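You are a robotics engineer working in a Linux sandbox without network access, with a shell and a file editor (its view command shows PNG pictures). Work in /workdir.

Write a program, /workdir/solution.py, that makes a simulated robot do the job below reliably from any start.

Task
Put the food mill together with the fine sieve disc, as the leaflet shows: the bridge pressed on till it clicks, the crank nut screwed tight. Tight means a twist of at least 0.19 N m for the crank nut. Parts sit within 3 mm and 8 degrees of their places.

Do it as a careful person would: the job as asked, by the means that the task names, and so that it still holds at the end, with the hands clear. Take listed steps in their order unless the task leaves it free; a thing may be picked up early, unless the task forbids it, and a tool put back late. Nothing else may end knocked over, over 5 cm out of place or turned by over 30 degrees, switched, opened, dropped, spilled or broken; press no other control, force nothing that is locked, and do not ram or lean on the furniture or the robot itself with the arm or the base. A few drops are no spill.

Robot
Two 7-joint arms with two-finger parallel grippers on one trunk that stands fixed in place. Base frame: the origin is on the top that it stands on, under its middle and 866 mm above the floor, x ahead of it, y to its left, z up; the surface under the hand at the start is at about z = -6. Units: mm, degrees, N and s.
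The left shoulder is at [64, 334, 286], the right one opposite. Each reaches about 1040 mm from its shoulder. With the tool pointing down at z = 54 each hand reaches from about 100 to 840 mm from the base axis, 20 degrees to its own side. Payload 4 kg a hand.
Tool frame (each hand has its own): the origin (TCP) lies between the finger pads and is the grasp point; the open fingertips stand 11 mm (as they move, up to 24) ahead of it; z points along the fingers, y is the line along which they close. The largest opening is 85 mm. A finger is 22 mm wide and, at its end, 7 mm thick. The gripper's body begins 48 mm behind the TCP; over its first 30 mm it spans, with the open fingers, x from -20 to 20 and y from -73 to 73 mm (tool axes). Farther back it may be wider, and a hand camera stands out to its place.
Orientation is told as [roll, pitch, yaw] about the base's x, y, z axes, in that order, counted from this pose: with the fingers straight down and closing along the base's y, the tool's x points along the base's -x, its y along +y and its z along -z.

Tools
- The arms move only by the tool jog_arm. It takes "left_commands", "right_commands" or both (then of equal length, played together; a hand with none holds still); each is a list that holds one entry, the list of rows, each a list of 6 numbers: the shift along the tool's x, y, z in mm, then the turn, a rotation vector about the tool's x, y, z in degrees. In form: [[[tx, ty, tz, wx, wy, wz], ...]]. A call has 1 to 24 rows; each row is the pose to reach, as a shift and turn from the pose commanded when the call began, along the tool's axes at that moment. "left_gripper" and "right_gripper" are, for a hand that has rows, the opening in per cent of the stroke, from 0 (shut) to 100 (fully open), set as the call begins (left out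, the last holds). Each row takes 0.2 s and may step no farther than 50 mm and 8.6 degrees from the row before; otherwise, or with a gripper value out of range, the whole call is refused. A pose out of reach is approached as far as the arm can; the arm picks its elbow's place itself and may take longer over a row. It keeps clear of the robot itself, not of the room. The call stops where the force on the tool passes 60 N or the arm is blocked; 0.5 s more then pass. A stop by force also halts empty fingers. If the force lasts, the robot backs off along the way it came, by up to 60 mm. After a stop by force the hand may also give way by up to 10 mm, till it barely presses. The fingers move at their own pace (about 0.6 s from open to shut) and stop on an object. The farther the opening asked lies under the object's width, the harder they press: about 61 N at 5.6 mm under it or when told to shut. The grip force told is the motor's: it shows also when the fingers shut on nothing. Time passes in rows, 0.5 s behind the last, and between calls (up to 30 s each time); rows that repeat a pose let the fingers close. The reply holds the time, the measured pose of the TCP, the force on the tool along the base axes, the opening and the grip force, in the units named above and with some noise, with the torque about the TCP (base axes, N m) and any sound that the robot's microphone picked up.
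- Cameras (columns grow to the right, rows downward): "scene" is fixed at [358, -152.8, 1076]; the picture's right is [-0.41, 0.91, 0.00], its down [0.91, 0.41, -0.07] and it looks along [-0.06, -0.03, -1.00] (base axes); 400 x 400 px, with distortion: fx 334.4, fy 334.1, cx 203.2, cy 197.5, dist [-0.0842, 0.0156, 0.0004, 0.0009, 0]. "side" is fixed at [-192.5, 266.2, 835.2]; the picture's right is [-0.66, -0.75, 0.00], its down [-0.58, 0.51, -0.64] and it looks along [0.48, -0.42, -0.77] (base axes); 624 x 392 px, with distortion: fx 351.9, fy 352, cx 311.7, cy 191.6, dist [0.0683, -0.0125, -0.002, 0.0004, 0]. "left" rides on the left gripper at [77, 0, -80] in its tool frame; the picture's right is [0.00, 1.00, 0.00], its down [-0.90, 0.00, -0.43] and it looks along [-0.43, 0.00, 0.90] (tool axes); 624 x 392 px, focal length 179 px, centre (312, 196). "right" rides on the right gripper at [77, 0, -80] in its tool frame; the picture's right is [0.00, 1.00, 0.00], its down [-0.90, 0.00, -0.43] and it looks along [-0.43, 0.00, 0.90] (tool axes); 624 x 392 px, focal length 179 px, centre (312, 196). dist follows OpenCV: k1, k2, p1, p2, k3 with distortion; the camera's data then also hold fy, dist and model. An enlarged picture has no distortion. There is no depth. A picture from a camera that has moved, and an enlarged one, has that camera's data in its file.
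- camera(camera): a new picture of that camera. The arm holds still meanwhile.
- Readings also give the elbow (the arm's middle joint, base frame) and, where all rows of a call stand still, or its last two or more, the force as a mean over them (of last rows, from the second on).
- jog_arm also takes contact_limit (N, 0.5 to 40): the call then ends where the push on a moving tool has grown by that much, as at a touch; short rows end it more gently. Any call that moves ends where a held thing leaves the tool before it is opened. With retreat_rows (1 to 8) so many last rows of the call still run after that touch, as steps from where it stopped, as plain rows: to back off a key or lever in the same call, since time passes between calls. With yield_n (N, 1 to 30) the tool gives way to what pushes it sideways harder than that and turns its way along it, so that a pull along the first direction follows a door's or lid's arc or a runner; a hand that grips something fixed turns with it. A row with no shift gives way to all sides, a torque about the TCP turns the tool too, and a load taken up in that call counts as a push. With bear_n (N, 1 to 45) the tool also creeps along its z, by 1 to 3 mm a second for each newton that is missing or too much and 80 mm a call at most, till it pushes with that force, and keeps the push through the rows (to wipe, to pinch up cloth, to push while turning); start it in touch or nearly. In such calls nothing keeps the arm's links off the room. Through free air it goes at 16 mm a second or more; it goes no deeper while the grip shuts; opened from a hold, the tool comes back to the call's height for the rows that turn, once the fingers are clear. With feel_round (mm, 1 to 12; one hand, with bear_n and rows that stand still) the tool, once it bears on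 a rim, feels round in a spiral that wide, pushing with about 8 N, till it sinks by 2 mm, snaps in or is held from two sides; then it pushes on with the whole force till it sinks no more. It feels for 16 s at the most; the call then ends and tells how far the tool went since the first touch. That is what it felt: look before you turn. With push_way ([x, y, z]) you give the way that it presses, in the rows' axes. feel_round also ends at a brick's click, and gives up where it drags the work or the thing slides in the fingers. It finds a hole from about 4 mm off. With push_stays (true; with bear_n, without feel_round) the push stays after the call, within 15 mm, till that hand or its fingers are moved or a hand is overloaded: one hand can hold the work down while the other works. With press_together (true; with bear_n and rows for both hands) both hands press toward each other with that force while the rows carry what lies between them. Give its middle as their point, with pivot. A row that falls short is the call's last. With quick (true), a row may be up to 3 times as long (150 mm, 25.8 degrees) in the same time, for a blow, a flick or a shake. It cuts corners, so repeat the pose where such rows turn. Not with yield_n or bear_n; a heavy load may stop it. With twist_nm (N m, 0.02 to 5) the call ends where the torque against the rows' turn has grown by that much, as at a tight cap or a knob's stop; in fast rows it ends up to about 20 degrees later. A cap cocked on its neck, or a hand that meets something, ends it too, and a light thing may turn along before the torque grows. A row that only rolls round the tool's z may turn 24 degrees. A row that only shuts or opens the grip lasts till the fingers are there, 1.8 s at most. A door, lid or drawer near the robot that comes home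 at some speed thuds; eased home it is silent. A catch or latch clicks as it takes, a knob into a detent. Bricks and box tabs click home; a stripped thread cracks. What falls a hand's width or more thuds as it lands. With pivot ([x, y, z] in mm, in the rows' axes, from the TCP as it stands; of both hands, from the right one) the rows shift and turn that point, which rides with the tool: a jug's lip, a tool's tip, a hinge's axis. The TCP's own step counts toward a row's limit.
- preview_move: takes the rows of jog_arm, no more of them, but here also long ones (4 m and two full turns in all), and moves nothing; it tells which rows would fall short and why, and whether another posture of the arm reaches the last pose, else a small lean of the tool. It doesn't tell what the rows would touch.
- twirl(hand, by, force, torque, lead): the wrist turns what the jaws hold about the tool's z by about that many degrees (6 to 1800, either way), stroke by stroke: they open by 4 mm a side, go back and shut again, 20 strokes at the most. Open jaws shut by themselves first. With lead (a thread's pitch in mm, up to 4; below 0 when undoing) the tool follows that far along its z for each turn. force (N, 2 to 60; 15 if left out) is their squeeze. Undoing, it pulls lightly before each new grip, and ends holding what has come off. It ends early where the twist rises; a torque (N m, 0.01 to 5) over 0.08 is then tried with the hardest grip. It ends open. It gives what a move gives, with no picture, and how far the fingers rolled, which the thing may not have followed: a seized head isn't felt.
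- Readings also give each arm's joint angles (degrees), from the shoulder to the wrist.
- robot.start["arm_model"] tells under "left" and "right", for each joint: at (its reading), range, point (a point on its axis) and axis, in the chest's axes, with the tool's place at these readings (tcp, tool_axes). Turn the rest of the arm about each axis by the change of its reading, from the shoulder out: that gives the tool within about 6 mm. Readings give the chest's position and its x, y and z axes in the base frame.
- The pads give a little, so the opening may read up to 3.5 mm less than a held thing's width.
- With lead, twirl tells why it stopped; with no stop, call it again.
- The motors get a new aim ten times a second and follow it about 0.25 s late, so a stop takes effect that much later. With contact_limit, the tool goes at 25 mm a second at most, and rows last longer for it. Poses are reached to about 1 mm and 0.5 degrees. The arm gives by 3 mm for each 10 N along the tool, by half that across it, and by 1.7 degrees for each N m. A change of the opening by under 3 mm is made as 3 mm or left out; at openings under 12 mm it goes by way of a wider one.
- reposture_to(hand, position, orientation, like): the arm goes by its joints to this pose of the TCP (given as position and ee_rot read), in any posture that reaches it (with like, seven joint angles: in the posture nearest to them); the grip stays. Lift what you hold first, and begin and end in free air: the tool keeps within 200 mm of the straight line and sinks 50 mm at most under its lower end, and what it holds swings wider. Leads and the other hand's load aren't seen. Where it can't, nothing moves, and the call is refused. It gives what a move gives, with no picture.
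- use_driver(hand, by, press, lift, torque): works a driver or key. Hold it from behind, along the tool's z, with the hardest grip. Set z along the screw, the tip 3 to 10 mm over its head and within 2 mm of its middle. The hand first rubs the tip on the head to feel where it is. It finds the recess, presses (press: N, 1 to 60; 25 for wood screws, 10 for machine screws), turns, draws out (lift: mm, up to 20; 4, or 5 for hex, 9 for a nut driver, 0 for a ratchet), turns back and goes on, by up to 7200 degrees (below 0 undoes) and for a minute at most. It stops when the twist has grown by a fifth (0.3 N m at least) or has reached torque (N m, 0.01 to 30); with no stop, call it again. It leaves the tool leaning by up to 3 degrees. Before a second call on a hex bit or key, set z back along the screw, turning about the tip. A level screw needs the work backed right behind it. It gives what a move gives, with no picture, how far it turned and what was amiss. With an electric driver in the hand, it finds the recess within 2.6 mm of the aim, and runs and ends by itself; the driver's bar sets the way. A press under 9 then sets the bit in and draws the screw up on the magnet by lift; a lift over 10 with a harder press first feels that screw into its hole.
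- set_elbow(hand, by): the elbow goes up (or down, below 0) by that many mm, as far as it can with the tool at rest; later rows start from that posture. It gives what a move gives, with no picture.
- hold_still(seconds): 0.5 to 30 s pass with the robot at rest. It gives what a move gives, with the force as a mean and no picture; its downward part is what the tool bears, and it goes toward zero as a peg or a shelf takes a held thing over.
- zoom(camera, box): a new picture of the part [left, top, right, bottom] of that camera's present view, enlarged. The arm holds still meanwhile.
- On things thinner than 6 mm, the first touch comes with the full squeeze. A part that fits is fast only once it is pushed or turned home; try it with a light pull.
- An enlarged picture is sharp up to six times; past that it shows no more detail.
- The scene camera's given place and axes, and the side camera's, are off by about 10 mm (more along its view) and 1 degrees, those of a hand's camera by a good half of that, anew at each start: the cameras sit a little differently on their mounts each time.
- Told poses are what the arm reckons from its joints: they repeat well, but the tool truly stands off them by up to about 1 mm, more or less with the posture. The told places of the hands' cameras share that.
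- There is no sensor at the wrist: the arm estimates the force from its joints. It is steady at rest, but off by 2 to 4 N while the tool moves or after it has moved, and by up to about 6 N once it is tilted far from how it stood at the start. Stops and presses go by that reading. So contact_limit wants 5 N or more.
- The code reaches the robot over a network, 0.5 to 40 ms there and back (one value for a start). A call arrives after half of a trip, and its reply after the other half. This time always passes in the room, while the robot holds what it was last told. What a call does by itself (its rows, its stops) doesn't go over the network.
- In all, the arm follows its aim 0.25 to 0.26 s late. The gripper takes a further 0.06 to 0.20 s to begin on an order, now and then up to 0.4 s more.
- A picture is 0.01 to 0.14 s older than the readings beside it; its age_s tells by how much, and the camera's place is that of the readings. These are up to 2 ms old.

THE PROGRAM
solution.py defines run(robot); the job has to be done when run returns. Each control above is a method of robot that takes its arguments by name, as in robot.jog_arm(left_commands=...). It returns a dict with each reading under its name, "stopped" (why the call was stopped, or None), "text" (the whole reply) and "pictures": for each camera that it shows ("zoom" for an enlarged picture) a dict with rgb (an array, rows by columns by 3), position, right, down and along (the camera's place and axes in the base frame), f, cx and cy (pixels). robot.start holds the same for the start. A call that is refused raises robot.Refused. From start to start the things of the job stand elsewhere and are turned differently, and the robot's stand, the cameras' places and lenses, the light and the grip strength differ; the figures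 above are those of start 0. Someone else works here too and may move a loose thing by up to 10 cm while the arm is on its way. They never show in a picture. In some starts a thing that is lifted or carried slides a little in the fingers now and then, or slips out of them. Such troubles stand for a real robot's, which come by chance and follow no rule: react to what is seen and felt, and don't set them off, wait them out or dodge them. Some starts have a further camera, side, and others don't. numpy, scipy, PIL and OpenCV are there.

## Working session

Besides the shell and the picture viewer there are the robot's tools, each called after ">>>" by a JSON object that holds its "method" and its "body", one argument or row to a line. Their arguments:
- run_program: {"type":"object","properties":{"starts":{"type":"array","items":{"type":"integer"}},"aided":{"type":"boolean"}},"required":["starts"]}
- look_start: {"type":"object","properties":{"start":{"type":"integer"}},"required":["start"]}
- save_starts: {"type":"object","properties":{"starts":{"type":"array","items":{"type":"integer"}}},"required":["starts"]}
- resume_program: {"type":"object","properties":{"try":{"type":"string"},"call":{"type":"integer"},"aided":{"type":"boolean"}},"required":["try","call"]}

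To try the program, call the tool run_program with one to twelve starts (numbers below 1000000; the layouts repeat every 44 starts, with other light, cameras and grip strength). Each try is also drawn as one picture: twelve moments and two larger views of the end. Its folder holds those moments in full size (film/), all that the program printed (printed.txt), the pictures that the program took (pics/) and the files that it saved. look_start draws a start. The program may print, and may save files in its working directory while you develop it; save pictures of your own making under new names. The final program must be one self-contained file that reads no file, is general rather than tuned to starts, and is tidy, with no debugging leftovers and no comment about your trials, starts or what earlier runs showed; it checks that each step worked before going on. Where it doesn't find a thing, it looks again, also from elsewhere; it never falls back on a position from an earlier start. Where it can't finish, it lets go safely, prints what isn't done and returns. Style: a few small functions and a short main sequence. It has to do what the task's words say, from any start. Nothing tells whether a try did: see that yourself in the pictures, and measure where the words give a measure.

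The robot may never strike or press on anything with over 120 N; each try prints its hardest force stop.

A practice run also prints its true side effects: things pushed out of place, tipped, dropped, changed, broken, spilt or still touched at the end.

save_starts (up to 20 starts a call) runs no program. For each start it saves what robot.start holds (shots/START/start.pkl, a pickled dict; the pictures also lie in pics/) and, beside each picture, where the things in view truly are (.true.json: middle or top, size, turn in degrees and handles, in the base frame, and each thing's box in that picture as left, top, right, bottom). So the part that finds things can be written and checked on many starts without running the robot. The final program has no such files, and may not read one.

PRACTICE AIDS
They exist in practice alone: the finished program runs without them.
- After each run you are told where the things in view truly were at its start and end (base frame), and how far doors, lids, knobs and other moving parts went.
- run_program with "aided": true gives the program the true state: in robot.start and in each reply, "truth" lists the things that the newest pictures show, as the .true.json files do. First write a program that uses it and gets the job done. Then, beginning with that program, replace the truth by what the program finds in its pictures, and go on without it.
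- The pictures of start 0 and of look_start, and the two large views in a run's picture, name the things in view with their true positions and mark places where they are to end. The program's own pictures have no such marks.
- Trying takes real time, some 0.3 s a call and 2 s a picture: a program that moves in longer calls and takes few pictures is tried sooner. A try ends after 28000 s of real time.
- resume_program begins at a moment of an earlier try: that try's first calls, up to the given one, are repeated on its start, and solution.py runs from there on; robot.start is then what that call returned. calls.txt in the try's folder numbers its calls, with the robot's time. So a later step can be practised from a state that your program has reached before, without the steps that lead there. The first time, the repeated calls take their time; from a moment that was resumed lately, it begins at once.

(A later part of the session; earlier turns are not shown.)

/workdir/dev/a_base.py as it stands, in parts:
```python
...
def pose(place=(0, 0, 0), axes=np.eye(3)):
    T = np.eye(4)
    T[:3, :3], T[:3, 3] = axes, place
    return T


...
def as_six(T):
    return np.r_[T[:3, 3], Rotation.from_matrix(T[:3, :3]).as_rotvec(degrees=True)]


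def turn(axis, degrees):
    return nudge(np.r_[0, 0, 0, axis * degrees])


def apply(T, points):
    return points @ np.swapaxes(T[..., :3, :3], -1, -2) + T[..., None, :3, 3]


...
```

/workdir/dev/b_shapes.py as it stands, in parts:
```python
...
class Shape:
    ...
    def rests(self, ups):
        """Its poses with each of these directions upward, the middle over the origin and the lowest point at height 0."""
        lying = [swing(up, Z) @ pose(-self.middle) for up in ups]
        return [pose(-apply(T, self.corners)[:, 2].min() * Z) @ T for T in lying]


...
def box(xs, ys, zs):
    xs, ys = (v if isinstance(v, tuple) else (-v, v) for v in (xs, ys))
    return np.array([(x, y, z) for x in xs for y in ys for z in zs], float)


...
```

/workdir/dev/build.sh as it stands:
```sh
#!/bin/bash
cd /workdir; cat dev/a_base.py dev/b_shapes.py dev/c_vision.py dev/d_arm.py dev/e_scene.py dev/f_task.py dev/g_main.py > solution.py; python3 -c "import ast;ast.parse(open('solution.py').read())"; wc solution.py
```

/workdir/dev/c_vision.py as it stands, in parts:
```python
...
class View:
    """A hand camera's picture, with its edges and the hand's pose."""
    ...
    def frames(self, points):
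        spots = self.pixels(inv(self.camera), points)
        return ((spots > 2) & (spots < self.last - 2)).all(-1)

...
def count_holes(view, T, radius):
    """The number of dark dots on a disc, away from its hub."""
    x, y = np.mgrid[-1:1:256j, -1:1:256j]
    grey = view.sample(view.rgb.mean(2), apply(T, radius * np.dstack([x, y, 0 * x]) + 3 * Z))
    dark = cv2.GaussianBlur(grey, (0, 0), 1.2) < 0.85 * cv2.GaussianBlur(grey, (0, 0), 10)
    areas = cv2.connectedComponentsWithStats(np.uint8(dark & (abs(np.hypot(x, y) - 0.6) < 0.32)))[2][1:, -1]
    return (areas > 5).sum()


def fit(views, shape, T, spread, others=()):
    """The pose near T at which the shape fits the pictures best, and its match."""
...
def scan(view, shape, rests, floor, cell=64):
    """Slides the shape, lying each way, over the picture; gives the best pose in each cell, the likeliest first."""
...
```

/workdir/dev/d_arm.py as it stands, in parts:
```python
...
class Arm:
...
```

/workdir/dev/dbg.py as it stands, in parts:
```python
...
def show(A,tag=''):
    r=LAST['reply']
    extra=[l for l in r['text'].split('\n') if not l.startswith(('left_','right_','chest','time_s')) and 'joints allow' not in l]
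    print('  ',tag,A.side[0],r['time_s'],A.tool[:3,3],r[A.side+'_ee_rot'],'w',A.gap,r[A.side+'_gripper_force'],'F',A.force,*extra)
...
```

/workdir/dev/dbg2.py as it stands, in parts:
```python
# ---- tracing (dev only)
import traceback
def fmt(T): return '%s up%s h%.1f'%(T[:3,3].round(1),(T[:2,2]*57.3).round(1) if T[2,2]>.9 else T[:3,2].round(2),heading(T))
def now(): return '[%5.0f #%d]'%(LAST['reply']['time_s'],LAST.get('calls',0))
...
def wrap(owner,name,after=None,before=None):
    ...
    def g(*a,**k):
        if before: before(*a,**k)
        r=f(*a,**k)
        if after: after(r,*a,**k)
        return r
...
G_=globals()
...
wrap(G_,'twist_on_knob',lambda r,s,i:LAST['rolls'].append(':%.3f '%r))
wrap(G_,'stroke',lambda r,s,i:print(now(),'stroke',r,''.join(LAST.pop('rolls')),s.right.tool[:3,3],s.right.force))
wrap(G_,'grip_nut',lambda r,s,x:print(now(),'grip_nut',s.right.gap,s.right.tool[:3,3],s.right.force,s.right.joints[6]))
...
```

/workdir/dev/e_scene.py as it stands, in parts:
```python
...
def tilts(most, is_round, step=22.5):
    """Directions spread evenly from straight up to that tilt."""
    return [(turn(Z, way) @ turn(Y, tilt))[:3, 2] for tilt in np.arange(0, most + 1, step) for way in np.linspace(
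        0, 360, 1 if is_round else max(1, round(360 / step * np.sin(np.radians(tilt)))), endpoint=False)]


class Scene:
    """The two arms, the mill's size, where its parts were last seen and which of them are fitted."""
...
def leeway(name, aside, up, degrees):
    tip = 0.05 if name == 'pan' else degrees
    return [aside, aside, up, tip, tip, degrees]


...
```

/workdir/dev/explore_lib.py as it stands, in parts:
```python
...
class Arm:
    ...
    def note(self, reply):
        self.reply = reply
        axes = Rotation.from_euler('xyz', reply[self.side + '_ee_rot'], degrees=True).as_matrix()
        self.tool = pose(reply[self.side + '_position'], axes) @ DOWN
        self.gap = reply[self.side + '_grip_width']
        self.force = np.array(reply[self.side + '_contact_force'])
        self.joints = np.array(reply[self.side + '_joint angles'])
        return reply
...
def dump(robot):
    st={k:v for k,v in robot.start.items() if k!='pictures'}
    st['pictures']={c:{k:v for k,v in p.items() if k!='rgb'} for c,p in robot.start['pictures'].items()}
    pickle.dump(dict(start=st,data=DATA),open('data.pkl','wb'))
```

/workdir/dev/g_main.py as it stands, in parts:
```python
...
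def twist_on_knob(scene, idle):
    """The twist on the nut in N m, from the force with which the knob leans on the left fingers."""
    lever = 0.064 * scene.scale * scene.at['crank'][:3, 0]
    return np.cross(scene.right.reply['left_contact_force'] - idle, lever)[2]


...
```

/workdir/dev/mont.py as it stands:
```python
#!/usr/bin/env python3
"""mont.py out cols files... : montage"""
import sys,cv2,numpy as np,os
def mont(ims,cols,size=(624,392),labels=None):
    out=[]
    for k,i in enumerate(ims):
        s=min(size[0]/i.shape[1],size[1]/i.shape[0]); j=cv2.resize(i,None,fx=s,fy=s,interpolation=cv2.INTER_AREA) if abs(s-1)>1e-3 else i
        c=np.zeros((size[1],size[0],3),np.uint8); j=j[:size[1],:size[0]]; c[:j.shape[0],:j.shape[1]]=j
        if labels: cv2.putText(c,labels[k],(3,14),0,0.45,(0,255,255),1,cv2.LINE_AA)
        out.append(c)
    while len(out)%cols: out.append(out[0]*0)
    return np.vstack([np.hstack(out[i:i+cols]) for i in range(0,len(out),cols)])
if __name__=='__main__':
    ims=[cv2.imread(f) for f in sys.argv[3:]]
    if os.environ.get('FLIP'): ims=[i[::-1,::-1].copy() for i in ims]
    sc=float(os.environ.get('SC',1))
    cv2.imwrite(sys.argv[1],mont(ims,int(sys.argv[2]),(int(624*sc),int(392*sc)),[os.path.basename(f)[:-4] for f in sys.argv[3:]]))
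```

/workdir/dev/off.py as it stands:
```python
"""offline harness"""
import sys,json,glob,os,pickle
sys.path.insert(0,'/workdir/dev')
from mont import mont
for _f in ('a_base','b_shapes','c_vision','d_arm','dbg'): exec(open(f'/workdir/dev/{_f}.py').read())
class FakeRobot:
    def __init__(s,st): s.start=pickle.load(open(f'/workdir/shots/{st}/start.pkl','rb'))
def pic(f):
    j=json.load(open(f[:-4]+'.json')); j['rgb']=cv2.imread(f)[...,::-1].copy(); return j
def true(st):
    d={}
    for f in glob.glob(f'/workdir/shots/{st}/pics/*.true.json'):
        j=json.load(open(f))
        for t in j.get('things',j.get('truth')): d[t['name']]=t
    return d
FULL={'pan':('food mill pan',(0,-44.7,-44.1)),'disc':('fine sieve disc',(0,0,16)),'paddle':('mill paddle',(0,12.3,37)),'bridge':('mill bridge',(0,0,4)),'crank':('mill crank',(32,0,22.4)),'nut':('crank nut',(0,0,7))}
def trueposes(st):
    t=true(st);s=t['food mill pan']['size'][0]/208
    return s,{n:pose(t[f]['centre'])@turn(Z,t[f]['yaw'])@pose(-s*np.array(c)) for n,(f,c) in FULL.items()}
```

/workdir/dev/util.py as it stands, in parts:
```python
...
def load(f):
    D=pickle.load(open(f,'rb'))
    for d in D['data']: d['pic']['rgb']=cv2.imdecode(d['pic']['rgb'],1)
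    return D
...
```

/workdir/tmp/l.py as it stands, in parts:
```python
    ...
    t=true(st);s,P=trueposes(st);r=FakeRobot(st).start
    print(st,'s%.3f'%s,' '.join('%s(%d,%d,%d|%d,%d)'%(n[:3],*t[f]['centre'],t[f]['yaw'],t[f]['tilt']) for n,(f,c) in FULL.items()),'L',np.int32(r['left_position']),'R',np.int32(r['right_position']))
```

View /workdir/runs/025_start44/film.png

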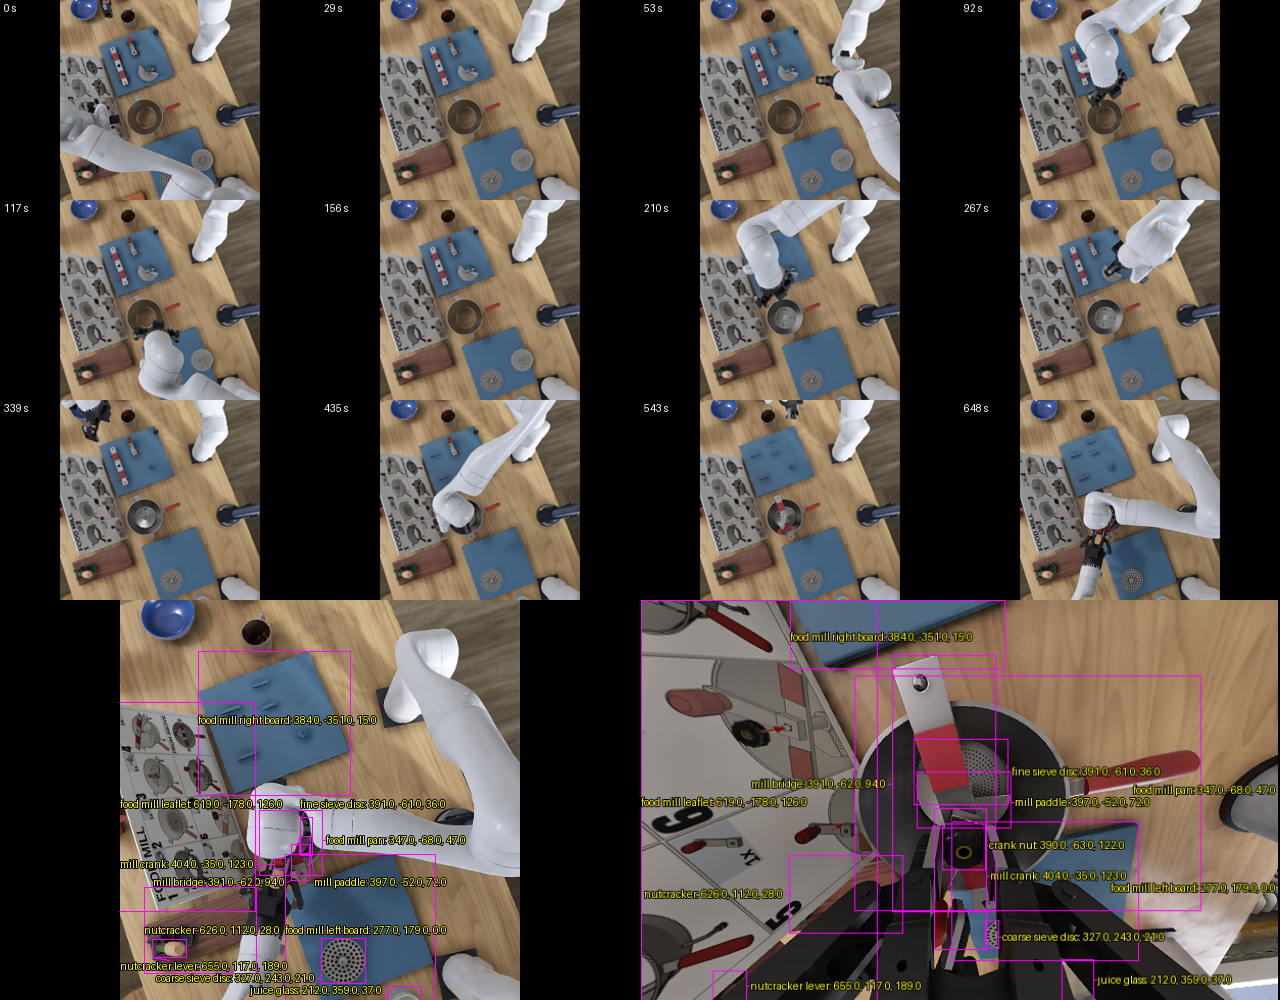

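```bash
cd /workdir; cat > dev/lg.py <<'E'
#!/usr/bin/env python3
"""lg.py RUN side from to : compact call log"""
import sys,re
run,side=sys.argv[1:3];a,b=(int(sys.argv[3]),int(sys.argv[4])) if len(sys.argv)>3 else (0,99999)
for l in open(f'/workdir/runs/{run}/log.txt'):
    n=int(l.split()[0][1:]);head,*rest=l.strip().split(' | ')
    if not a<=n<=b or side not in head or 'zoom' in head: continue
    d=dict(x.split(': ',1) for x in rest if ': ' in x)
    ex=[x[:90] for x in rest if not x.startswith(('left_','right_','time_s')) and 'joints allow' not in x]
    j=[round(v) for v in eval(d[side+'_joint angles'])]
    print(re.sub(r"left_|right_|'|commands: |\.0\b|jog_arm ","",head)[:95].replace(', ',','),'>',d['time_s'],d[side+'_position'].replace(' ',''),[round(v) for v in eval(d[side+'_ee_rot'])],'F',d[side+'_contact_force'].replace(' ',''),'w',d[side+'_grip_width'],*([j] if 'J' in sys.argv else []),*ex)
E
python3 dev/lg.py 025_start44 left 0 400 J | cut -c1-200; python3 - <<'E'
exec(open('/workdir/dev/off.py').read())
for n,t in true(0).items(): print(n,t['centre'],t['size'],t['yaw'])
E
```

```text
#1 {commands: (4,[-0.1,0,-52.3,-0,0,-0])} > 1.4 [540.9,-50.8,369.7] [0, 0, 0] F [0.6,1.7,-0.3] w 85.1 [38, 51, -3, 16, 2, 114, 141]
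#2 reposture_to {hand: left,position: [300,540,370],orientation: [0,-1.2722218725854067e-1 > 7.1 [299.7,540.3,369.7] [0, 0, 180] F [0.7,0.6,0.8] w 85.1 [-35, 1, 7, 94, 0, 85, 42]
#3 {commands: (3,[0,0,0,0,0,0]),gripper: 11.764705882352942} > 9.0 [299.9,540.2,369.7] [0, 0, 180] F [0.5,0.7,0.8] w 9.6 [-35, 1, 7, 94, 0, 85, 42]
#5 {commands: (3,[0,0,0,0,0,0]),gripper: 58.8235294117647} > 10.6 [299.9,540.2,369.7] [0, 0, 180] F [0.6,0.6,0.8] w 49.5 [-35, 1, 7, 94, 0, 85, 42]
#7 {commands: (3,[0,0,0,0,0,0]),gripper: 100} > 12.2 [299.9,540.2,369.7] [0, 0, 180] F [0.7,0.4,0.8] w 85.1 [-35, 1, 7, 94, 0, 85, 42]
#17 {commands: (8,[-120,20.2,59.5,-14.2,-6,-44.8])} > 30.9 [179.8,519.1,310.4] [11, -10, -136] F [1.0,-1.2,1.0] w 85.1 [-47, -1, 19, 109, -6, 86, 22]
#18 {commands: (2,[1,-0.7,0.1,-0.1,-0.1,0.3])} > 31.8 [180.5,521.0,310.7] [10, -10, -136] F [0.5,-0.1,1.2] w 85.1 [-47, -1, 19, 109, -6, 86, 22]
#20 {commands: (14,[85.2,196.6,21.1,16.4,0.1,89.6])} > 35.3 [379.6,438.4,310.4] [0, 0, 134] F [-0.8,0.6,0.5] w 85.1 [-22, 5, -3, 101, 0, 74, 65]
#21 {commands: (2,[-0.9,-1.4,0.4,0.1,-0.4,-0.6])} > 36.2 [379.7,440.4,309.4] [0, 0, 135] F [-0.1,0.5,-0.3] w 85.1 [-22, 5, -3, 101, 0, 74, 63]
#23 {commands: (10,[93.3,297.5,-1.3,-7.9,-13.5,60])} > 39.0 [235.6,163.5,311.1] [13, -7, 74] F [0.3,0.1,-2.1] w 85.1 [12, 5, -33, 104, 2, 87, 59]
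#24 {commands: (2,[0.1,-1.4,0.8,0.1,-0.2,-0.2])} > 39.9 [238.0,163.1,310.0] [13, -7, 74] F [0.5,-0.3,-1.5] w 85.1 [12, 5, -33, 104, 2, 87, 59]
#26 {commands: (6,[-92.7,-120.6,-16.3,10.9,10.5,-29.8])} > 41.7 [380.2,220.5,311.4] [0, 0, 105] F [-0.1,0.4,0.2] w 85.1 [0, 6, -21, 100, 2, 75, 53]
#27 {commands: (2,[0.4,0.3,1.4,0,0.1,0.3])} > 42.6 [379.8,219.8,309.6] [0, 0, 105] F [0.2,1.0,0.0] w 85.1 [0, 6, -21, 101, 2, 74, 54]
#29 {commands: (8,[161.5,249.3,-2.6,-0.5,0.2,44.8])} > 45.6 [180.2,0.6,310.2] [0, 0, 60] F [1.1,0.2,-1.0] w 85.1 [32, 10, -44, 98, 7, 75, 42]
#30 {commands: (2,[0.6,-0.1,0.2,0.1,0.1,0.1])} > 47.2 [180.1,-0.4,310.5] [0, 0, 60] F [0.3,-0.2,-1.1] w 85.1 [33, 10, -44, 98, 7, 75, 42]
#32 {commands: (6,[-100.3,-172.9,0.4,0.1,0.1,-30])} > 49.8 [378.2,-1.3,309.8] [0, 0, 90] F [0.0,0.4,-0.1] w 85.1 [24, 24, -33, 79, 13, 80, 33]
#33 {commands: (2,[-1.3,-1.8,-0.2,0.3,-0.4,-0.3])} > 50.7 [380.8,0.2,309.8] [0, 0, 90] F [0.6,-0.7,-1.1] w 85.1 [24, 25, -33, 79, 13, 81, 32]
#35 {commands: (7,[138.9,201.5,0.3,2.1,15,15.2])} > 53.5 [180.3,-139.1,307.8] [-4, 14, 74] F [1.0,-0.2,0.9] w 85.1 [43, 19, -42, 90, 12, 60, 20]
#36 {commands: (2,[1.2,-0,-2,-0.2,0.2,-0.2])} > 54.4 [180.1,-139.2,310.1] [-4, 14, 74] F [1.6,-1.7,0.2] w 85.1 [43, 19, -42, 90, 12, 61, 20]
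#38 {commands: (6,[-51.9,-193,1,-0.2,0.1,-30.2])} > 56.2 [379.9,-139.1,309.9] [4, 15, 106] F [0.2,0.6,1.1] w 85.1 [33, 31, -31, 71, 8, 69, 14]
#39 {commands: (2,[0.7,0.1,0.1,0.4,-0.1,0.3])} > 57.1 [379.8,-140.3,309.3] [4, 15, 105] F [0.8,-0.2,1.0] w 85.1 [33, 31, -31, 71, 8, 69, 14]
#41 {commands: (21,[-553,-165.6,-206.9,8.9,-9.2,-60.6])} > 62.0 [396.9,470.5,361.4] [3, 1, 166] F [0.8,-0.4,-0.4] w 85.1 [-32, 8, -7, 88, -2, 85, 38]
#42 {commands: (4,[-110.7,-43.4,-12.7,3,-0.6,-14])} > 63.3 [300.0,541.0,371.4] [0, 0, 180] F [0.7,0.0,-0.4] w 85.1 [-40, 1, 1, 94, 0, 85, 42]
#43 {commands: (2,[0,1,1.4,-0.1,0.2,-0.3])} > 64.2 [300.7,539.7,369.4] [0, 0, -180] F [-1.2,0.8,-0.2] w 85.1 [-40, 1, 1, 94, 0, 85, 41]
#62 {commands: (21,[45.7,603.3,58.3,-0.1,0.1,90.1])} > 110.0 [345.6,-64.2,308.7] [0, 0, 90] F [-0.6,0.7,-0.8] w 85.1 [33, 30, -37, 73, 18, 84, 22]
#63 {commands: (2,[-0.8,-1.9,-1.3,-0,0.4,-0.3])} > 111.0 [348.2,-63.0,309.2] [0, 0, 90] F [-0.9,-0.1,-2.0] w 85.1 [32, 29, -37, 73, 17, 83, 22]
#65 {commands: (21,[-59,-0,-0.8,-17.8,4.9,-149.4])} > 115.7 [348.3,-3.3,310.5] [7, -12, -120] F [-0.6,0.5,1.1] w 85.1 [34, 12, -9, 94, -9, 64, -101]
#66 {commands: (2,[3.8,-3,-0.7,-0.3,-0.9,-14.2])} > 116.7 [347.7,1.3,309.6] [4, -14, -106] F [1.6,-1.2,1.0] w 85.1 [35, 11, -7, 96, -10, 64, -113]
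#67 {commands: (2,[0,-0.2,-0.4,0.1,-0.4,-0.1])} > 117.6 [347.2,1.3,310.2] [4, -15, -106] F [1.6,-0.8,0.4] w 85.1 [35, 11, -7, 96, -11, 64, -112]
#69 {commands: (21,[-47,-25.4,10.7,12.9,11.9,153.3])} > 122.5 [310.4,-38.8,309.4] [-7, 8, 101] F [0.6,-0.1,0.3] w 85.1 [33, 15, -34, 92, 15, 66, 8]
#70 {commands: (14,[18.5,32.1,-2.2,1.1,-9.9,102.5])} > 125.8 [282.0,-63.6,310.4] [0, -15, 0] F [0.8,0.8,-1.1] w 85.1 [35, 24, -52, 88, 34, 78, 89]
#71 {commands: (2,[-0.5,0.2,0.6,0.2,0,-0.2])} > 126.7 [283.5,-62.9,310.1] [0, -15, 0] F [-0.3,0.8,-1.4] w 85.1 [34, 23, -52, 88, 34, 77, 89]
#73 {commands: (10,[60.1,190.9,-16.9,-20.3,19.8,-42.7])} > 139.0 [220.1,127.8,310.1] [15, 0, 45] F [0.7,-0.8,-0.9] w 85.1 [10, 9, -46, 101, 3, 87, 78]
#74 {commands: (2,[-0.8,-0.5,-0,-0.1,-0.1,0.2])} > 139.9 [221.3,128.1,310.0] [15, 0, 45] F [0.9,-1.0,-1.4] w 85.1 [10, 9, -46, 101, 4, 88, 78]
#76 {commands: (21,[-53.4,43.1,12.1,-9.7,15.9,-150.4])} > 144.7 [227.6,197.1,310.2] [0, -11, -162] F [0.1,0.3,-1.6] w 85.1 [-5, -7, -28, 112, -10, 82, -38]
#77 {commands: (12,[4.8,-36.7,-0.5,-3.9,-7.3,-86.4])} > 147.6 [221.5,233.7,309.8] [-13, -7, -74] F [1.4,-0.8,0.1] w 85.1 [-25, -12, -27, 117, -16, 84, -103]
#78 {commands: (2,[-0,-0.6,-0.1,0.2,-0.2,-0.2])} > 148.6 [220.4,233.3,310.1] [-13, -7, -74] F [1.2,-1.0,1.3] w 85.1 [-25, -12, -27, 117, -16, 85, -103]
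#81 {commands: (16,[263.4,134,-128.9,-2.5,17.4,104.2])} > 154.8 [299.6,540.8,370.6] [0, 0, 180] F [1.1,0.1,-0.3] w 85.1 [-38, 1, 4, 94, 0, 85, 42]
#82 {commands: (2,[0.4,0.8,0.6,0.1,-0.2,-0.1])} > 155.7 [299.5,539.5,369.5] [0, 0, 180] F [1.2,0.2,-0.8] w 85.1 [-38, 0, 4, 94, 0, 85, 42]
#320 {commands: (3,[0,0,0,0,0,0]),gripper: 48.46453600022347} > 602.8 [299.9,539.6,369.7] [0, 0, -180] F [1.0,-0.1,-0.5] w 41.6 [-38, 1, 4, 94, 0, 85, 41]
#323 {commands: (18,[138.8,493.1,158.1,-38.4,-56.7,-59.8])} > 611.1 [437.3,46.3,210.2] [0, -65, -112] F [3.4,-3.1,4.1] w 41.6 [-3, 44, -9, 98, -56, 77, -39]
#324 {commands: (3,[52,0.3,23.6,-0.1,0,0])} > 612.2 [438.0,46.6,152.6] [0, -65, -112] F [2.7,-2.8,4.9] w 41.6 [-3, 51, -9, 99, -56, 73, -32]
#325 {contact_limit: 10,commands: (11,[-0.4,-0.1,49.7,-0.1,0,-0])} > 614.9 [421.7,4.8,132.3] [0, -65, -112] F [1.9,-2.8,3.7] w 41.6 [1, 53, -11, 101, -61, 67, -30]
#326 {commands: (3,[0,0,0,0,0,0]),gripper: 28.464536000223468} > 616.5 [420.8,5.0,132.4] [0, -65, -112] F [2.2,-2.4,3.5] w 23.8 [1, 53, -11, 102, -61, 67, -30]
#327 {commands: (3,[0,0,0,0,0,0]),gripper: 0} > 617.8 [420.8,5.0,132.5] [0, -65, -112] F [2.1,-2.0,4.0] w 21.1 [1, 53, -11, 102, -61, 67, -30]
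#328 {commands: (3,[0,0,0,0,0,0]),gripper: 28.941176470588236} > 619.3 [420.9,5.0,132.5] [0, -65, -112] F [2.0,-2.0,3.5] w 24.1 [1, 53, -11, 102, -61, 67, -30]
food mill pan [346.0, -70.0, 47.0] [200.0, 247.0, 108.0] -81.0
fine sieve disc [168.0, 180.0, 21.0] [102.0, 102.0, 31.0] -136.0
mill paddle [335.0, -265.0, 48.0] [94.0, 70.0, 94.0] -50.0
mill crank [391.0, -415.0, 36.0] [85.0, 23.0, 43.0] -80.0
mill bridge [470.0, -335.0, 20.0] [200.0, 25.0, 8.0] -80.0
crank nut [261.0, -474.0, 13.0] [27.0, 27.0, 13.0] 109.0Traceback (most recent call last):
  File "<stdin>", line 2, in <module>
KeyError: 'size'
```

```bash
cd /workdir; python3 - <<'E'
exec(open('/workdir/dev/off.py').read())
from collections import defaultdict
D=defaultdict(list)
for st in range(44):
    try: tt=true(st)
    except Exception as e: continue
    s,P=trueposes(st) if all(f in tt for f,_ in FULL.values()) else (None,None)
    for n,t in tt.items():
        if 'size' not in t or 'centre' not in t: continue
        T=pose(t['centre'])@turn(Z,t.get('yaw',0)); h=np.array(t['size'])/2
        c=apply(T,box(h[0],h[1],(-h[2],h[2])))
        D[n].append(np.r_[c.min(0)[:2],c.max(0),t['size']])
for n,v in D.items():
    v=np.array(v); print('%-26s n%2d xmin %4.0f..%4.0f ymin %5.0f ymax %5.0f top %4.0f size'%(n,len(v),v[:,0].min(),v[:,0].max(),v[:,1].min(),v[:,3].max(),v[:,4].max()),v[:,5:].mean(0).round())
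print(true(0)['citrus press lever'])
E
ls runs/025_start44/film; SC=0.7 python3 dev/mont.py tmp/m.png 2 $(ls runs/025_start44/film/* | head -2)
```

```text
food mill pan              n44 xmin  122.. 249 ymin  -221 ymax   321 top  110 size [200. 246. 108.]
fine sieve disc            n44 xmin   84.. 260 ymin    41 ymax   514 top   42 size [102. 102.  31.]
mill paddle                n44 xmin  196.. 370 ymin  -351 ymax    81 top  109 size [94. 70. 94.]
mill crank                 n44 xmin  228.. 414 ymin  -459 ymax   -76 top   64 size [85. 23. 43.]
mill bridge                n44 xmin  318.. 478 ymin  -436 ymax    56 top   30 size [200.  25.   8.]
crank nut                  n44 xmin   65.. 312 ymin  -491 ymax   -68 top   25 size [27. 27. 13.]
food mill leaflet          n44 xmin  406.. 534 ymin  -401 ymax   346 top  266 size [420. 193. 265.]
hazelnut cup               n44 xmin  120.. 378 ymin  -632 ymax  -213 top   76 size [104.  72.  75.]
food mill right board      n44 xmin   90.. 252 ymin  -514 ymax    88 top   42 size [270. 286.  40.]
muesli bowl                n21 xmin  269.. 569 ymin  -717 ymax  -361 top   57 size [130. 124.  57.]
food mill left board       n24 xmin   79.. 250 ymin   170 ymax   620 top   12 size [266. 287.  12.]
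nutcracker                 n29 xmin  431.. 545 ymin    40 ymax   493 top   80 size [121. 291.  75.]
oat cup                    n12 xmin  166.. 416 ymin  -776 ymax  -439 top   72 size [104.  72.  75.]
coarse sieve disc          n18 xmin  274.. 428 ymin   320 ymax   557 top   42 size [102. 102.  31.]
citrus press               n 5 xmin  493.. 567 ymin   373 ymax   628 top  196 size [144. 269. 197.]
00_0s.png
01_29s.png
02_53s.png
03_92s.png
04_117s.png
05_156s.png
06_210s.png
07_267s.png
08_339s.png
09_435s.png
10_543s.png
11_648s.pngTraceback (most recent call last):
  File "<stdin>", line 15, in <module>
KeyError: 'citrus press lever'
```

View /workdir/tmp/m.png

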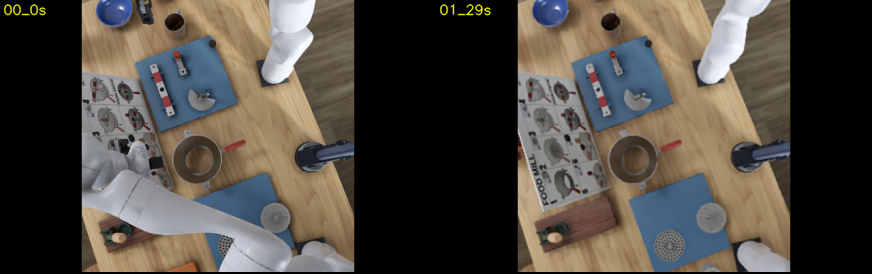

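```bash
cd /workdir; ls runs/025_start48/pics | head -50 | tr '\n' ' '; python3 - <<'E'
exec(open('/workdir/dev/off.py').read())
v=[]
for st in range(44):
    t=true(st)
    if 'citrus press lever' in t: v.append((st,t['citrus press lever']))
print(v[0]); print([(s,np.int32(t.get('centre',t.get('middle',[0]))).tolist()) for s,t in v])
E
python3 dev/mont.py tmp/m.png 2 start0/pics/000_side.png runs/025_start48/pics/019*.png runs/025_start51/pics/019*.png runs/025_start57/pics/019*.png
```

```text
000_left.json 000_left.png 000_right.json 000_right.png 000_scene.json 000_scene.png 000_side.json 000_side.png 005_zoom.json 005_zoom.png 007_zoom.json 007_zoom.png 010_zoom.json 010_zoom.png 014_zoom.json 014_zoom.png 016_zoom.json 016_zoom.png 019_zoom.json 019_zoom.png 022_zoom.json 022_zoom.png 026_zoom.json 026_zoom.png 030_zoom.json 030_zoom.png 033_zoom.json 033_zoom.png 037_zoom.json 037_zoom.png 040_zoom.json 040_zoom.png 044_zoom.json 044_zoom.png 047_zoom.json 047_zoom.png 055_zoom.json 055_zoom.png 058_zoom.json 058_zoom.png 063_zoom.json 063_zoom.png 068_zoom.json 068_zoom.png 073_zoom.json 073_zoom.png 081_zoom.json 081_zoom.png 084_zoom.json 084_zoom.png (2, {'name': 'citrus press lever', 'centre': [610.0, 446.0, 321.0], 'handles': [[563.0, 439.0, 426.0]], 'moves': 'turns', 'axis': [0.15, -0.99, 0.0], 'pivot': [679.0, 456.0, 175.0], 'now': -0.0, 'shut_open': [0.0, 65.0], 'box': [518, 240, 624, 280]})
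[(2, [610, 446, 321]), (4, [652, 586, 339]), (11, [773, 448, 342]), (12, [751, 461, 331]), (14, [653, 547, 339]), (17, [615, 470, 336]), (18, [779, 381, 338]), (20, [633, 410, 321]), (21, [752, 460, 329]), (22, [707, 385, 335]), (24, [761, 431, 329]), (25, [789, 409, 326]), (26, [674, 500, 331]), (28, [675, 556, 332]), (29, [671, 367, 328]), (31, [726, 521, 338]), (32, [689, 534, 319]), (33, [675, 518, 329]), (35, [636, 407, 320]), (36, [597, 439, 322]), (39, [700, 447, 335]), (41, [634, 525, 322]), (42, [611, 400, 346]), (43, [722, 512, 340])][ WARN:0@0.022] global loadsave.cpp:275 findDecoder imread_('runs/025_start57/pics/019*.png'): can't open/read file: check file path/integrity
Traceback (most recent call last):
  File "/workdir/dev/mont.py", line 17, in <module>
    cv2.imwrite(sys.argv[1],mont(ims,int(sys.argv[2]),(int(624*sc),int(392*sc)),[os.path.basename(f)[:-4] for f in sys.argv[3:]]))
                            ~~~~^^^^^^^^^^^^^^^^^^^^^^^^^^^^^^^^^^^^^^^^^^^^^^^^^^^^^^^^^^^^^^^^^^^^^^^^^^^^^^^^^^^^^^^^^^^^^^^^^
  File "/workdir/dev/mont.py", line 7, in mont
    s=min(size[0]/i.shape[1],size[1]/i.shape[0]); j=cv2.resize(i,None,fx=s,fy=s,interpolation=cv2.INTER_AREA) if abs(s-1)>1e-3 else i
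                  ^^^^^^^
AttributeError: 'NoneType' object has no attribute 'shape'
```

```bash
cd /workdir; cat >> dev/off.py <<'E'
for _f in ('e_scene','f_task','g_main'): exec(open(f'/workdir/dev/{_f}.py').read())
class Obj: pass
def run_log(run):
    f=open(f'/workdir/runs/{run}/views.pkl','rb');L=[]
    try:
        while True: L.append(pickle.load(f))
    except EOFError: return L
TOLD=Arm(FakeRobot(0),'left').told_mount
def run_views(run,a=0,b=99999,late_mount=True):
    """views of a run by call number"""
    L=[d for d in run_log(run)];V={}
    last={d['side']:d['mount'] for d in L}
    for d in L:
        f=f"/workdir/runs/{run}/v{d['no']:04d}.pkl"
        if not a<=d['no']<=b or d['no'] in V: continue
        if os.path.exists(f): p=pickle.load(open(f,'rb')); p['rgb']=cv2.imdecode(p['rgb'],1)
        elif os.path.exists(g:=f"/workdir/runs/{run}/pics/{d['no']:03d}_zoom.png"): p=pic(g)
        else: continue
        arm=Obj();arm.side=d['side'];arm.gap=d['gap'];arm.told_mount=TOLD;arm.mount=last[d['side']] if late_mount else d['mount']
        sh=shapes_of(d['scale']) if d['load'] else None;arm.load=[(sh[n],T) for n,T in d['load']]
        V[d['no']]=v=View(arm,p);v.d=d;v.no=d['no']
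    return V
shapes_of=lru_cache(None)(mill_shapes)
def scene_of(d):
    s=Scene(FakeRobot(0));s.scale=d['scale'];s.shapes=shapes_of(s.scale);s.at=dict(d['at']);s.fitted=list(d['fitted'])
    if 'pan' in s.at: s.table=s.at['pan'][2,3]-100.3*s.scale
    return s
E
python3 - <<'E'
exec(open('/workdir/dev/off.py').read())
ims=[]
for run,c in (('025_start44',(168,180,21)),('025_start48',(198,395,26)),('025_start51',(231,338,25)),('025_start57',(239,364,26))):
    V=run_views(run,17,50);sc=scene_of(run_log(run)[-1]);sh=sc.shapes['disc'];T0=pose(np.array(c)-16*sc.scale*Z)
    print(run,len(glob.glob(f'runs/{run}/pics/*.png')),as_six(inv(TOLD)@list(V.values())[0].arm.mount))
    best=None
    for n,v in V.items():
        if v.frames(apply(T0,sh.points)).mean()>.9:
            T,s=fit([v],sh,T0,leeway('disc',8,15,12)); ranks=[k for k,S in enumerate(scan(v,sh,sh.rests(tilts(45,True)),sc.table+12)) if norm((S-T)[:2,3])<20]
            print('  ',n,v.arm.side,'f %.0f'%v.focal,'mm/px %.2f'%(norm((v.camera-T)[:3,3])/v.focal),'%.2f'%s,count_holes(v,T,sh.radius),ranks[:1])
            best=best or v
    ims.append(best.rgb[...,::-1].copy())
cv2.imwrite('tmp/m.png',mont(ims,2))
E
```

```text
025_start44 84 [-4.77  3.17 -0.11  0.04 -0.4   0.11]
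   34 left f 383 mm/px 1.17 0.93 168 [1]
025_start48 86 [ -6.01  -0.37 -15.55  -0.46  -0.01   0.58]
   30 left f 424 mm/px 1.20 0.79 11 [0]
025_start51 86 [-8.84 -6.18  8.93 -0.05  0.36 -0.06]Traceback (most recent call last):
  File "<stdin>", line 12, in <module>
AttributeError: 'NoneType' object has no attribute 'rgb'
```

View /workdir/tmp/m.png

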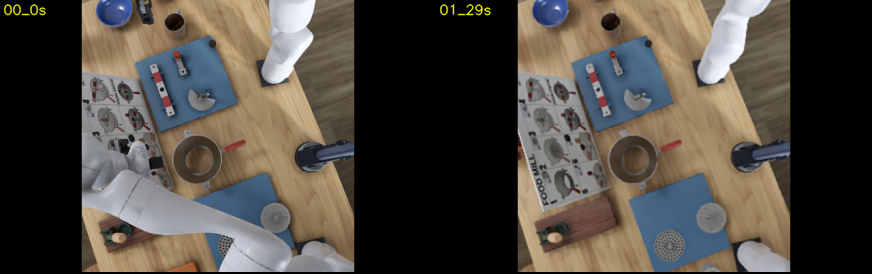

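```bash
cd /workdir; head -12 runs/025_start48/calls.txt | tr '\n' ';'; python3 - <<'E'
s=open('/workdir/dev/off.py').read()
s=s.replace("""        elif os.path.exists(g:=f"/workdir/runs/{run}/pics/{d['no']:03d}_zoom.png"): p=pic(g)
""","""        elif (k:=[e['no'] for e in L].index(d['no']))<len(g:=sorted(glob.glob(f"/workdir/runs/{run}/pics/*_zoom.png"))): p=pic(g[k])
""")
open('/workdir/dev/off.py','w').write(s)
s=open('/workdir/dev/dbg2.py').read()
s=s.replace("""    if sc:
""","""    if picture: pickle.dump({**picture,'rgb':cv2.imencode('.webp',picture['rgb'],[cv2.IMWRITE_WEBP_QUALITY,101])[1]},open('v%04d.pkl'%v.no,'wb'))
    if sc:
""")
s=s.replace("import traceback\n","""import traceback,builtins
def print(*a,**k):
    if 'file' in k: return builtins.print(*a,**k)
    with open('trace.txt','a') as f: builtins.print(*a,file=f)
    if str(a[0]).startswith(('Not done','The food','FAILED','END')): builtins.print(*a)
""")
s=s.replace("wrap(G_,'stroke',lambda r,s,i:print(now(),'stroke',r,","wrap(G_,'stroke',lambda r,s,*i:print(now(),'stroke',r,s.past_snug,")
open('/workdir/dev/dbg2.py','w').write(s)
exec(open('/workdir/dev/off.py').read())
ims=[]
for run,c in (('025_start44',(168,180,21)),('025_start48',(198,395,26)),('025_start51',(231,338,25)),('025_start57',(239,364,26))):
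    V=run_views(run,17,50);sc=scene_of(run_log(run)[-1]);sh=sc.shapes['disc'];T0=pose(np.array(c)-16*sc.scale*Z)
    print(run,len(V))
    best=None
    for n,v in V.items():
        if v.frames(apply(T0,sh.points)).mean()>.9:
            T,s=fit([v],sh,T0,leeway('disc',8,15,12)); ranks=[k for k,S in enumerate(scan(v,sh,sh.rests(tilts(45,True)),sc.table+12)) if norm((S-T)[:2,3])<20]
            print('  ',n,v.arm.side,'f %.0f'%v.focal,'mm/px %.2f'%(norm((v.camera-T)[:3,3])/v.focal),'%.2f'%s,count_holes(v,T,sh.radius),ranks[:1])
            best=v if n<25 else best or v
    ims.append(best.rgb[...,::-1].copy())
cv2.imwrite('tmp/m.png',mont(ims,2))
E
```

```text
1 1.0 s jog_arm;2 8.5 s reposture_to;3 10.3 s jog_arm;4 10.3 s zoom;5 11.9 s jog_arm;6 11.9 s zoom;7 13.7 s jog_arm;8 13.8 s zoom;9 19.7 s reposture_to;10 21.6 s jog_arm;11 21.7 s zoom;12 23.3 s jog_arm;025_start44 10
   25 left f 395 mm/px 0.99 0.91 311 [1]
   28 left f 383 mm/px 1.17 0.93 168 [1]
025_start48 10
   18 left f 416 mm/px 1.03 0.89 64 [0]
   24 left f 424 mm/px 1.20 0.79 11 [0]
025_start51 10
   18 left f 388 mm/px 1.12 0.94 3 [0]
   21 left f 378 mm/px 1.13 0.93 8 [0]
   24 left f 388 mm/px 1.14 0.86 3 [0]
025_start57 10
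   18 left f 400 mm/px 1.07 0.92 1 [0]
   21 left f 387 mm/px 1.11 0.94 7 [0]
```

View /workdir/tmp/m.png

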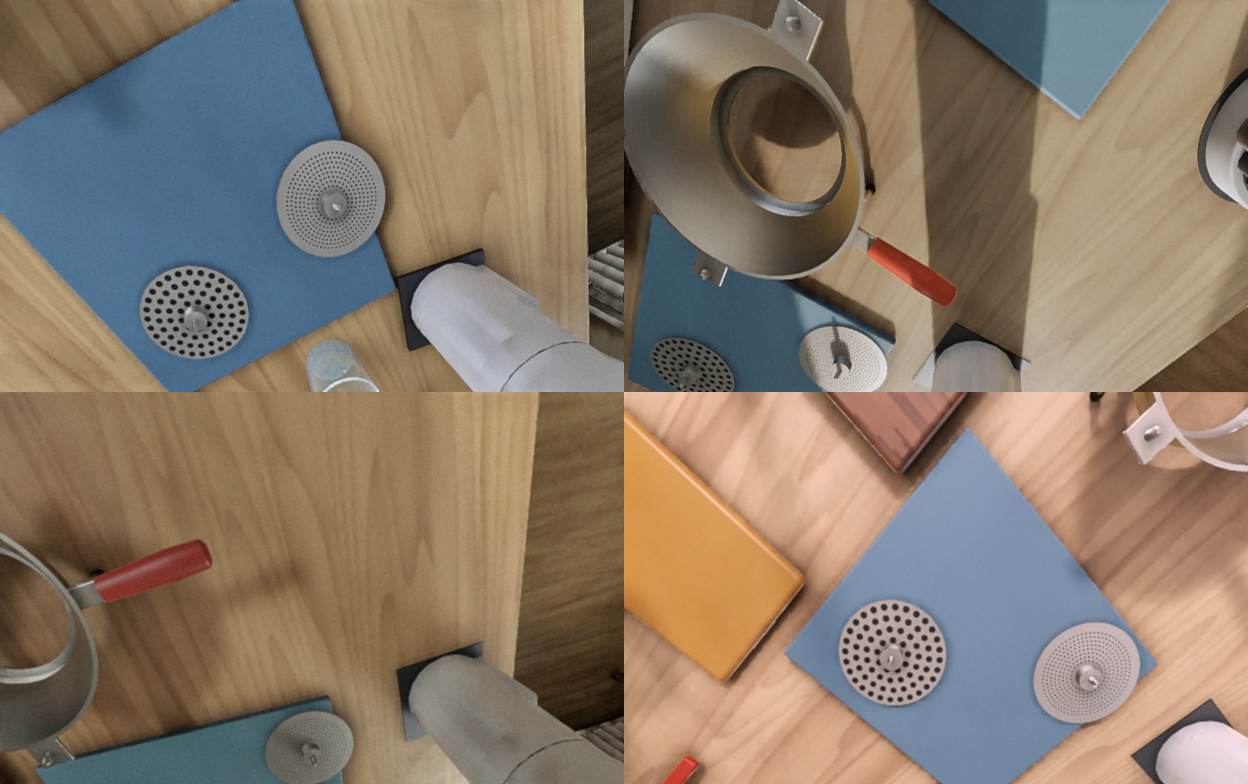

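```bash
cd /workdir; python3 - <<'E'
p='dev/c_vision.py'; s=open(p).read()
a=s.index("    dark = cv2.GaussianBlur(grey"); b=s.index("    return (areas > 5)")
s=s[:a]+"""    dark, band = cv2.GaussianBlur(grey, (0, 0), 7) - cv2.GaussianBlur(grey, (0, 0), 1.2), abs(np.hypot(x, y) - 0.6) < 0.32
    areas = cv2.connectedComponentsWithStats(np.uint8(band & (dark > np.percentile(dark[band], 82))))[2][1:, -1]
"""+s[b:]
open(p,'w').write(s)
exec(open('/workdir/dev/off.py').read())
for run,cs in (('025_start44',[(168,180,21),(327,243,21)]),('025_start48',[(198,395,26),(357,519,26)]),('025_start51',[(231,338,25),(423,445,25)]),('025_start57',[(239,364,26),(392,487,26)])):
    V=run_views(run,17,125);sc=scene_of(run_log(run)[-1]);sh=sc.shapes['disc']
    for c in cs:
        T0=pose(np.array(c)-16*sc.scale*Z);o=[]
        for n,v in V.items():
            if v.frames(apply(T0,sh.points)).mean()>.9:
                T,s=fit([v],sh,T0,leeway('disc',8,15,12)); o.append('%d:%.2f/%d'%(n,s,count_holes(v,T,sh.radius)))
        print(run,c,*o)
E
grep calibrate runs/025_start{48,51,57}/printed.txt | cut -c1-200; SC=1 python3 - <<'E'
import cv2,glob,numpy as np
ims=[cv2.imread(sorted(glob.glob(f'/workdir/runs/025_start{s}/ov*calibrate*'))[-1]) for s in (48,57)]
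cv2.imwrite('/workdir/tmp/m.png',cv2.resize(np.vstack(ims),None,fx=.75,fy=.75,interpolation=cv2.INTER_AREA))
E
```

```text
025_start44 (168, 180, 21) 25:0.91/366 28:0.93/360 75:0.86/362 79:0.90/361 86:0.35/201
025_start44 (327, 243, 21) 19:0.90/72 22:0.93/72 25:0.85/71 28:0.83/73
025_start48 (198, 395, 26) 18:0.89/332 24:0.79/226 77:0.89/349 80:0.85/171 107:0.90/358 112:0.84/302 115:0.82/247
025_start48 (357, 519, 26) 21:0.91/73 77:0.90/72 112:0.92/73
025_start51 (231, 338, 25) 18:0.94/317 21:0.93/341 24:0.86/267 75:0.94/363 78:0.87/196 81:0.92/347 105:0.91/335 110:0.94/350 116:0.86/301
025_start51 (423, 445, 25) 21:0.84/73 59:0.86/67 75:0.91/73 110:0.86/73
025_start57 (239, 364, 26) 18:0.92/357 21:0.94/353 75:0.96/361 78:0.92/310 81:0.92/352 105:0.92/360 110:0.94/359
025_start57 (392, 487, 26) 21:0.87/73 59:0.82/69 75:0.89/73 110:0.87/73
runs/025_start48/printed.txt:   fit [  106 #60] calibrate pan 0.37 [323.2 197.1  94.3] up[-0. -0.] h-94.6 d [ -7.2   1.9 -10.6  -0.   -0.    0.5]
runs/025_start48/printed.txt:[  106 #60] calibrate right True scale 0.992 table -2.1 mount [ 2.52 -1.88  0.7   0.34 -0.16 -0.07] [324.  195.7  97.3] up[-0. -0.] h-95.2 [1. 1. 1.]
runs/025_start48/printed.txt:   fit [  134 #73] calibrate pan 0.65 [324.2 194.6  98.5] up[ 0. -0.] h-95.4 d [ 1.1  0.3  1.2 -0.   0.  -0.1]
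runs/025_start48/printed.txt:[  134 #73] calibrate left True scale 0.987 table -1.7 mount [ -5.86  -0.6  -16.54  -0.51   0.05   0.69] [324.3 194.8  97.3] up[ 0. -0.] h-95.2 [0.99 1.   0.99]
runs/025_start51/printed.txt:   fit [   96 #59] calibrate pan 0.57 [418.2 118.1  91.8] up[ 0. -0.] h-87.3 d [-1.  -0.5  3.5 -0.   0.   0.7]
runs/025_start51/printed.txt:[   96 #59] calibrate right True scale 0.946 table -2.2 mount [1.08 0.48 8.81 0.32 0.6  0.28] [417.4 117.4  92.6] up[ 0. -0.] h-87.6 [0.99 0.97 1.  ]
runs/025_start51/printed.txt:   fit [  124 #72] calibrate pan 0.62 [417.7 116.   93.8] up[-0.  -0.1] h-87.6 d [ 1.4  0.3  1.2  0.   0.  -0.1]
runs/025_start51/printed.txt:[  124 #72] calibrate left True scale 0.952 table -4.6 mount [-8.82 -6.41  9.15  0.05  0.31 -0.07] [418.8 115.8  90.8] up[-0.  -0.1] h-87.7 [1.   1.   0.96]
runs/025_start57/printed.txt:   fit [  100 #59] calibrate pan 0.43 [378.2 155.6 102.6] up[-0.  -0.1] h-91.6 d [ 3.6 -2.5 -6.5  0.   0.   0.3]
runs/025_start57/printed.txt:[  100 #59] calibrate right True scale 1.002 table -3.0 mount [-0.3   4.    3.86  0.67  0.03  0.18] [380.3 157.1  97.5] up[-0.  -0.1] h-91.9 [0.94 0.97 0.98]
runs/025_start57/printed.txt:   fit [  129 #72] calibrate pan 0.51 [379.9 157.2 101.5] up[-0.  -0.1] h-91.8 d [-0.2 -0.4  4.   0.   0.   0.1]
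runs/025_start57/printed.txt:[  129 #72] calibrate left True scale 0.994 table -0.4 mount [-6.74  2.39 -3.1  -0.08  0.11 -0.04] [379.9 157.5  99.3] up[-0.  -0.1] h-91.9 [1.   0.9  0.97]
```

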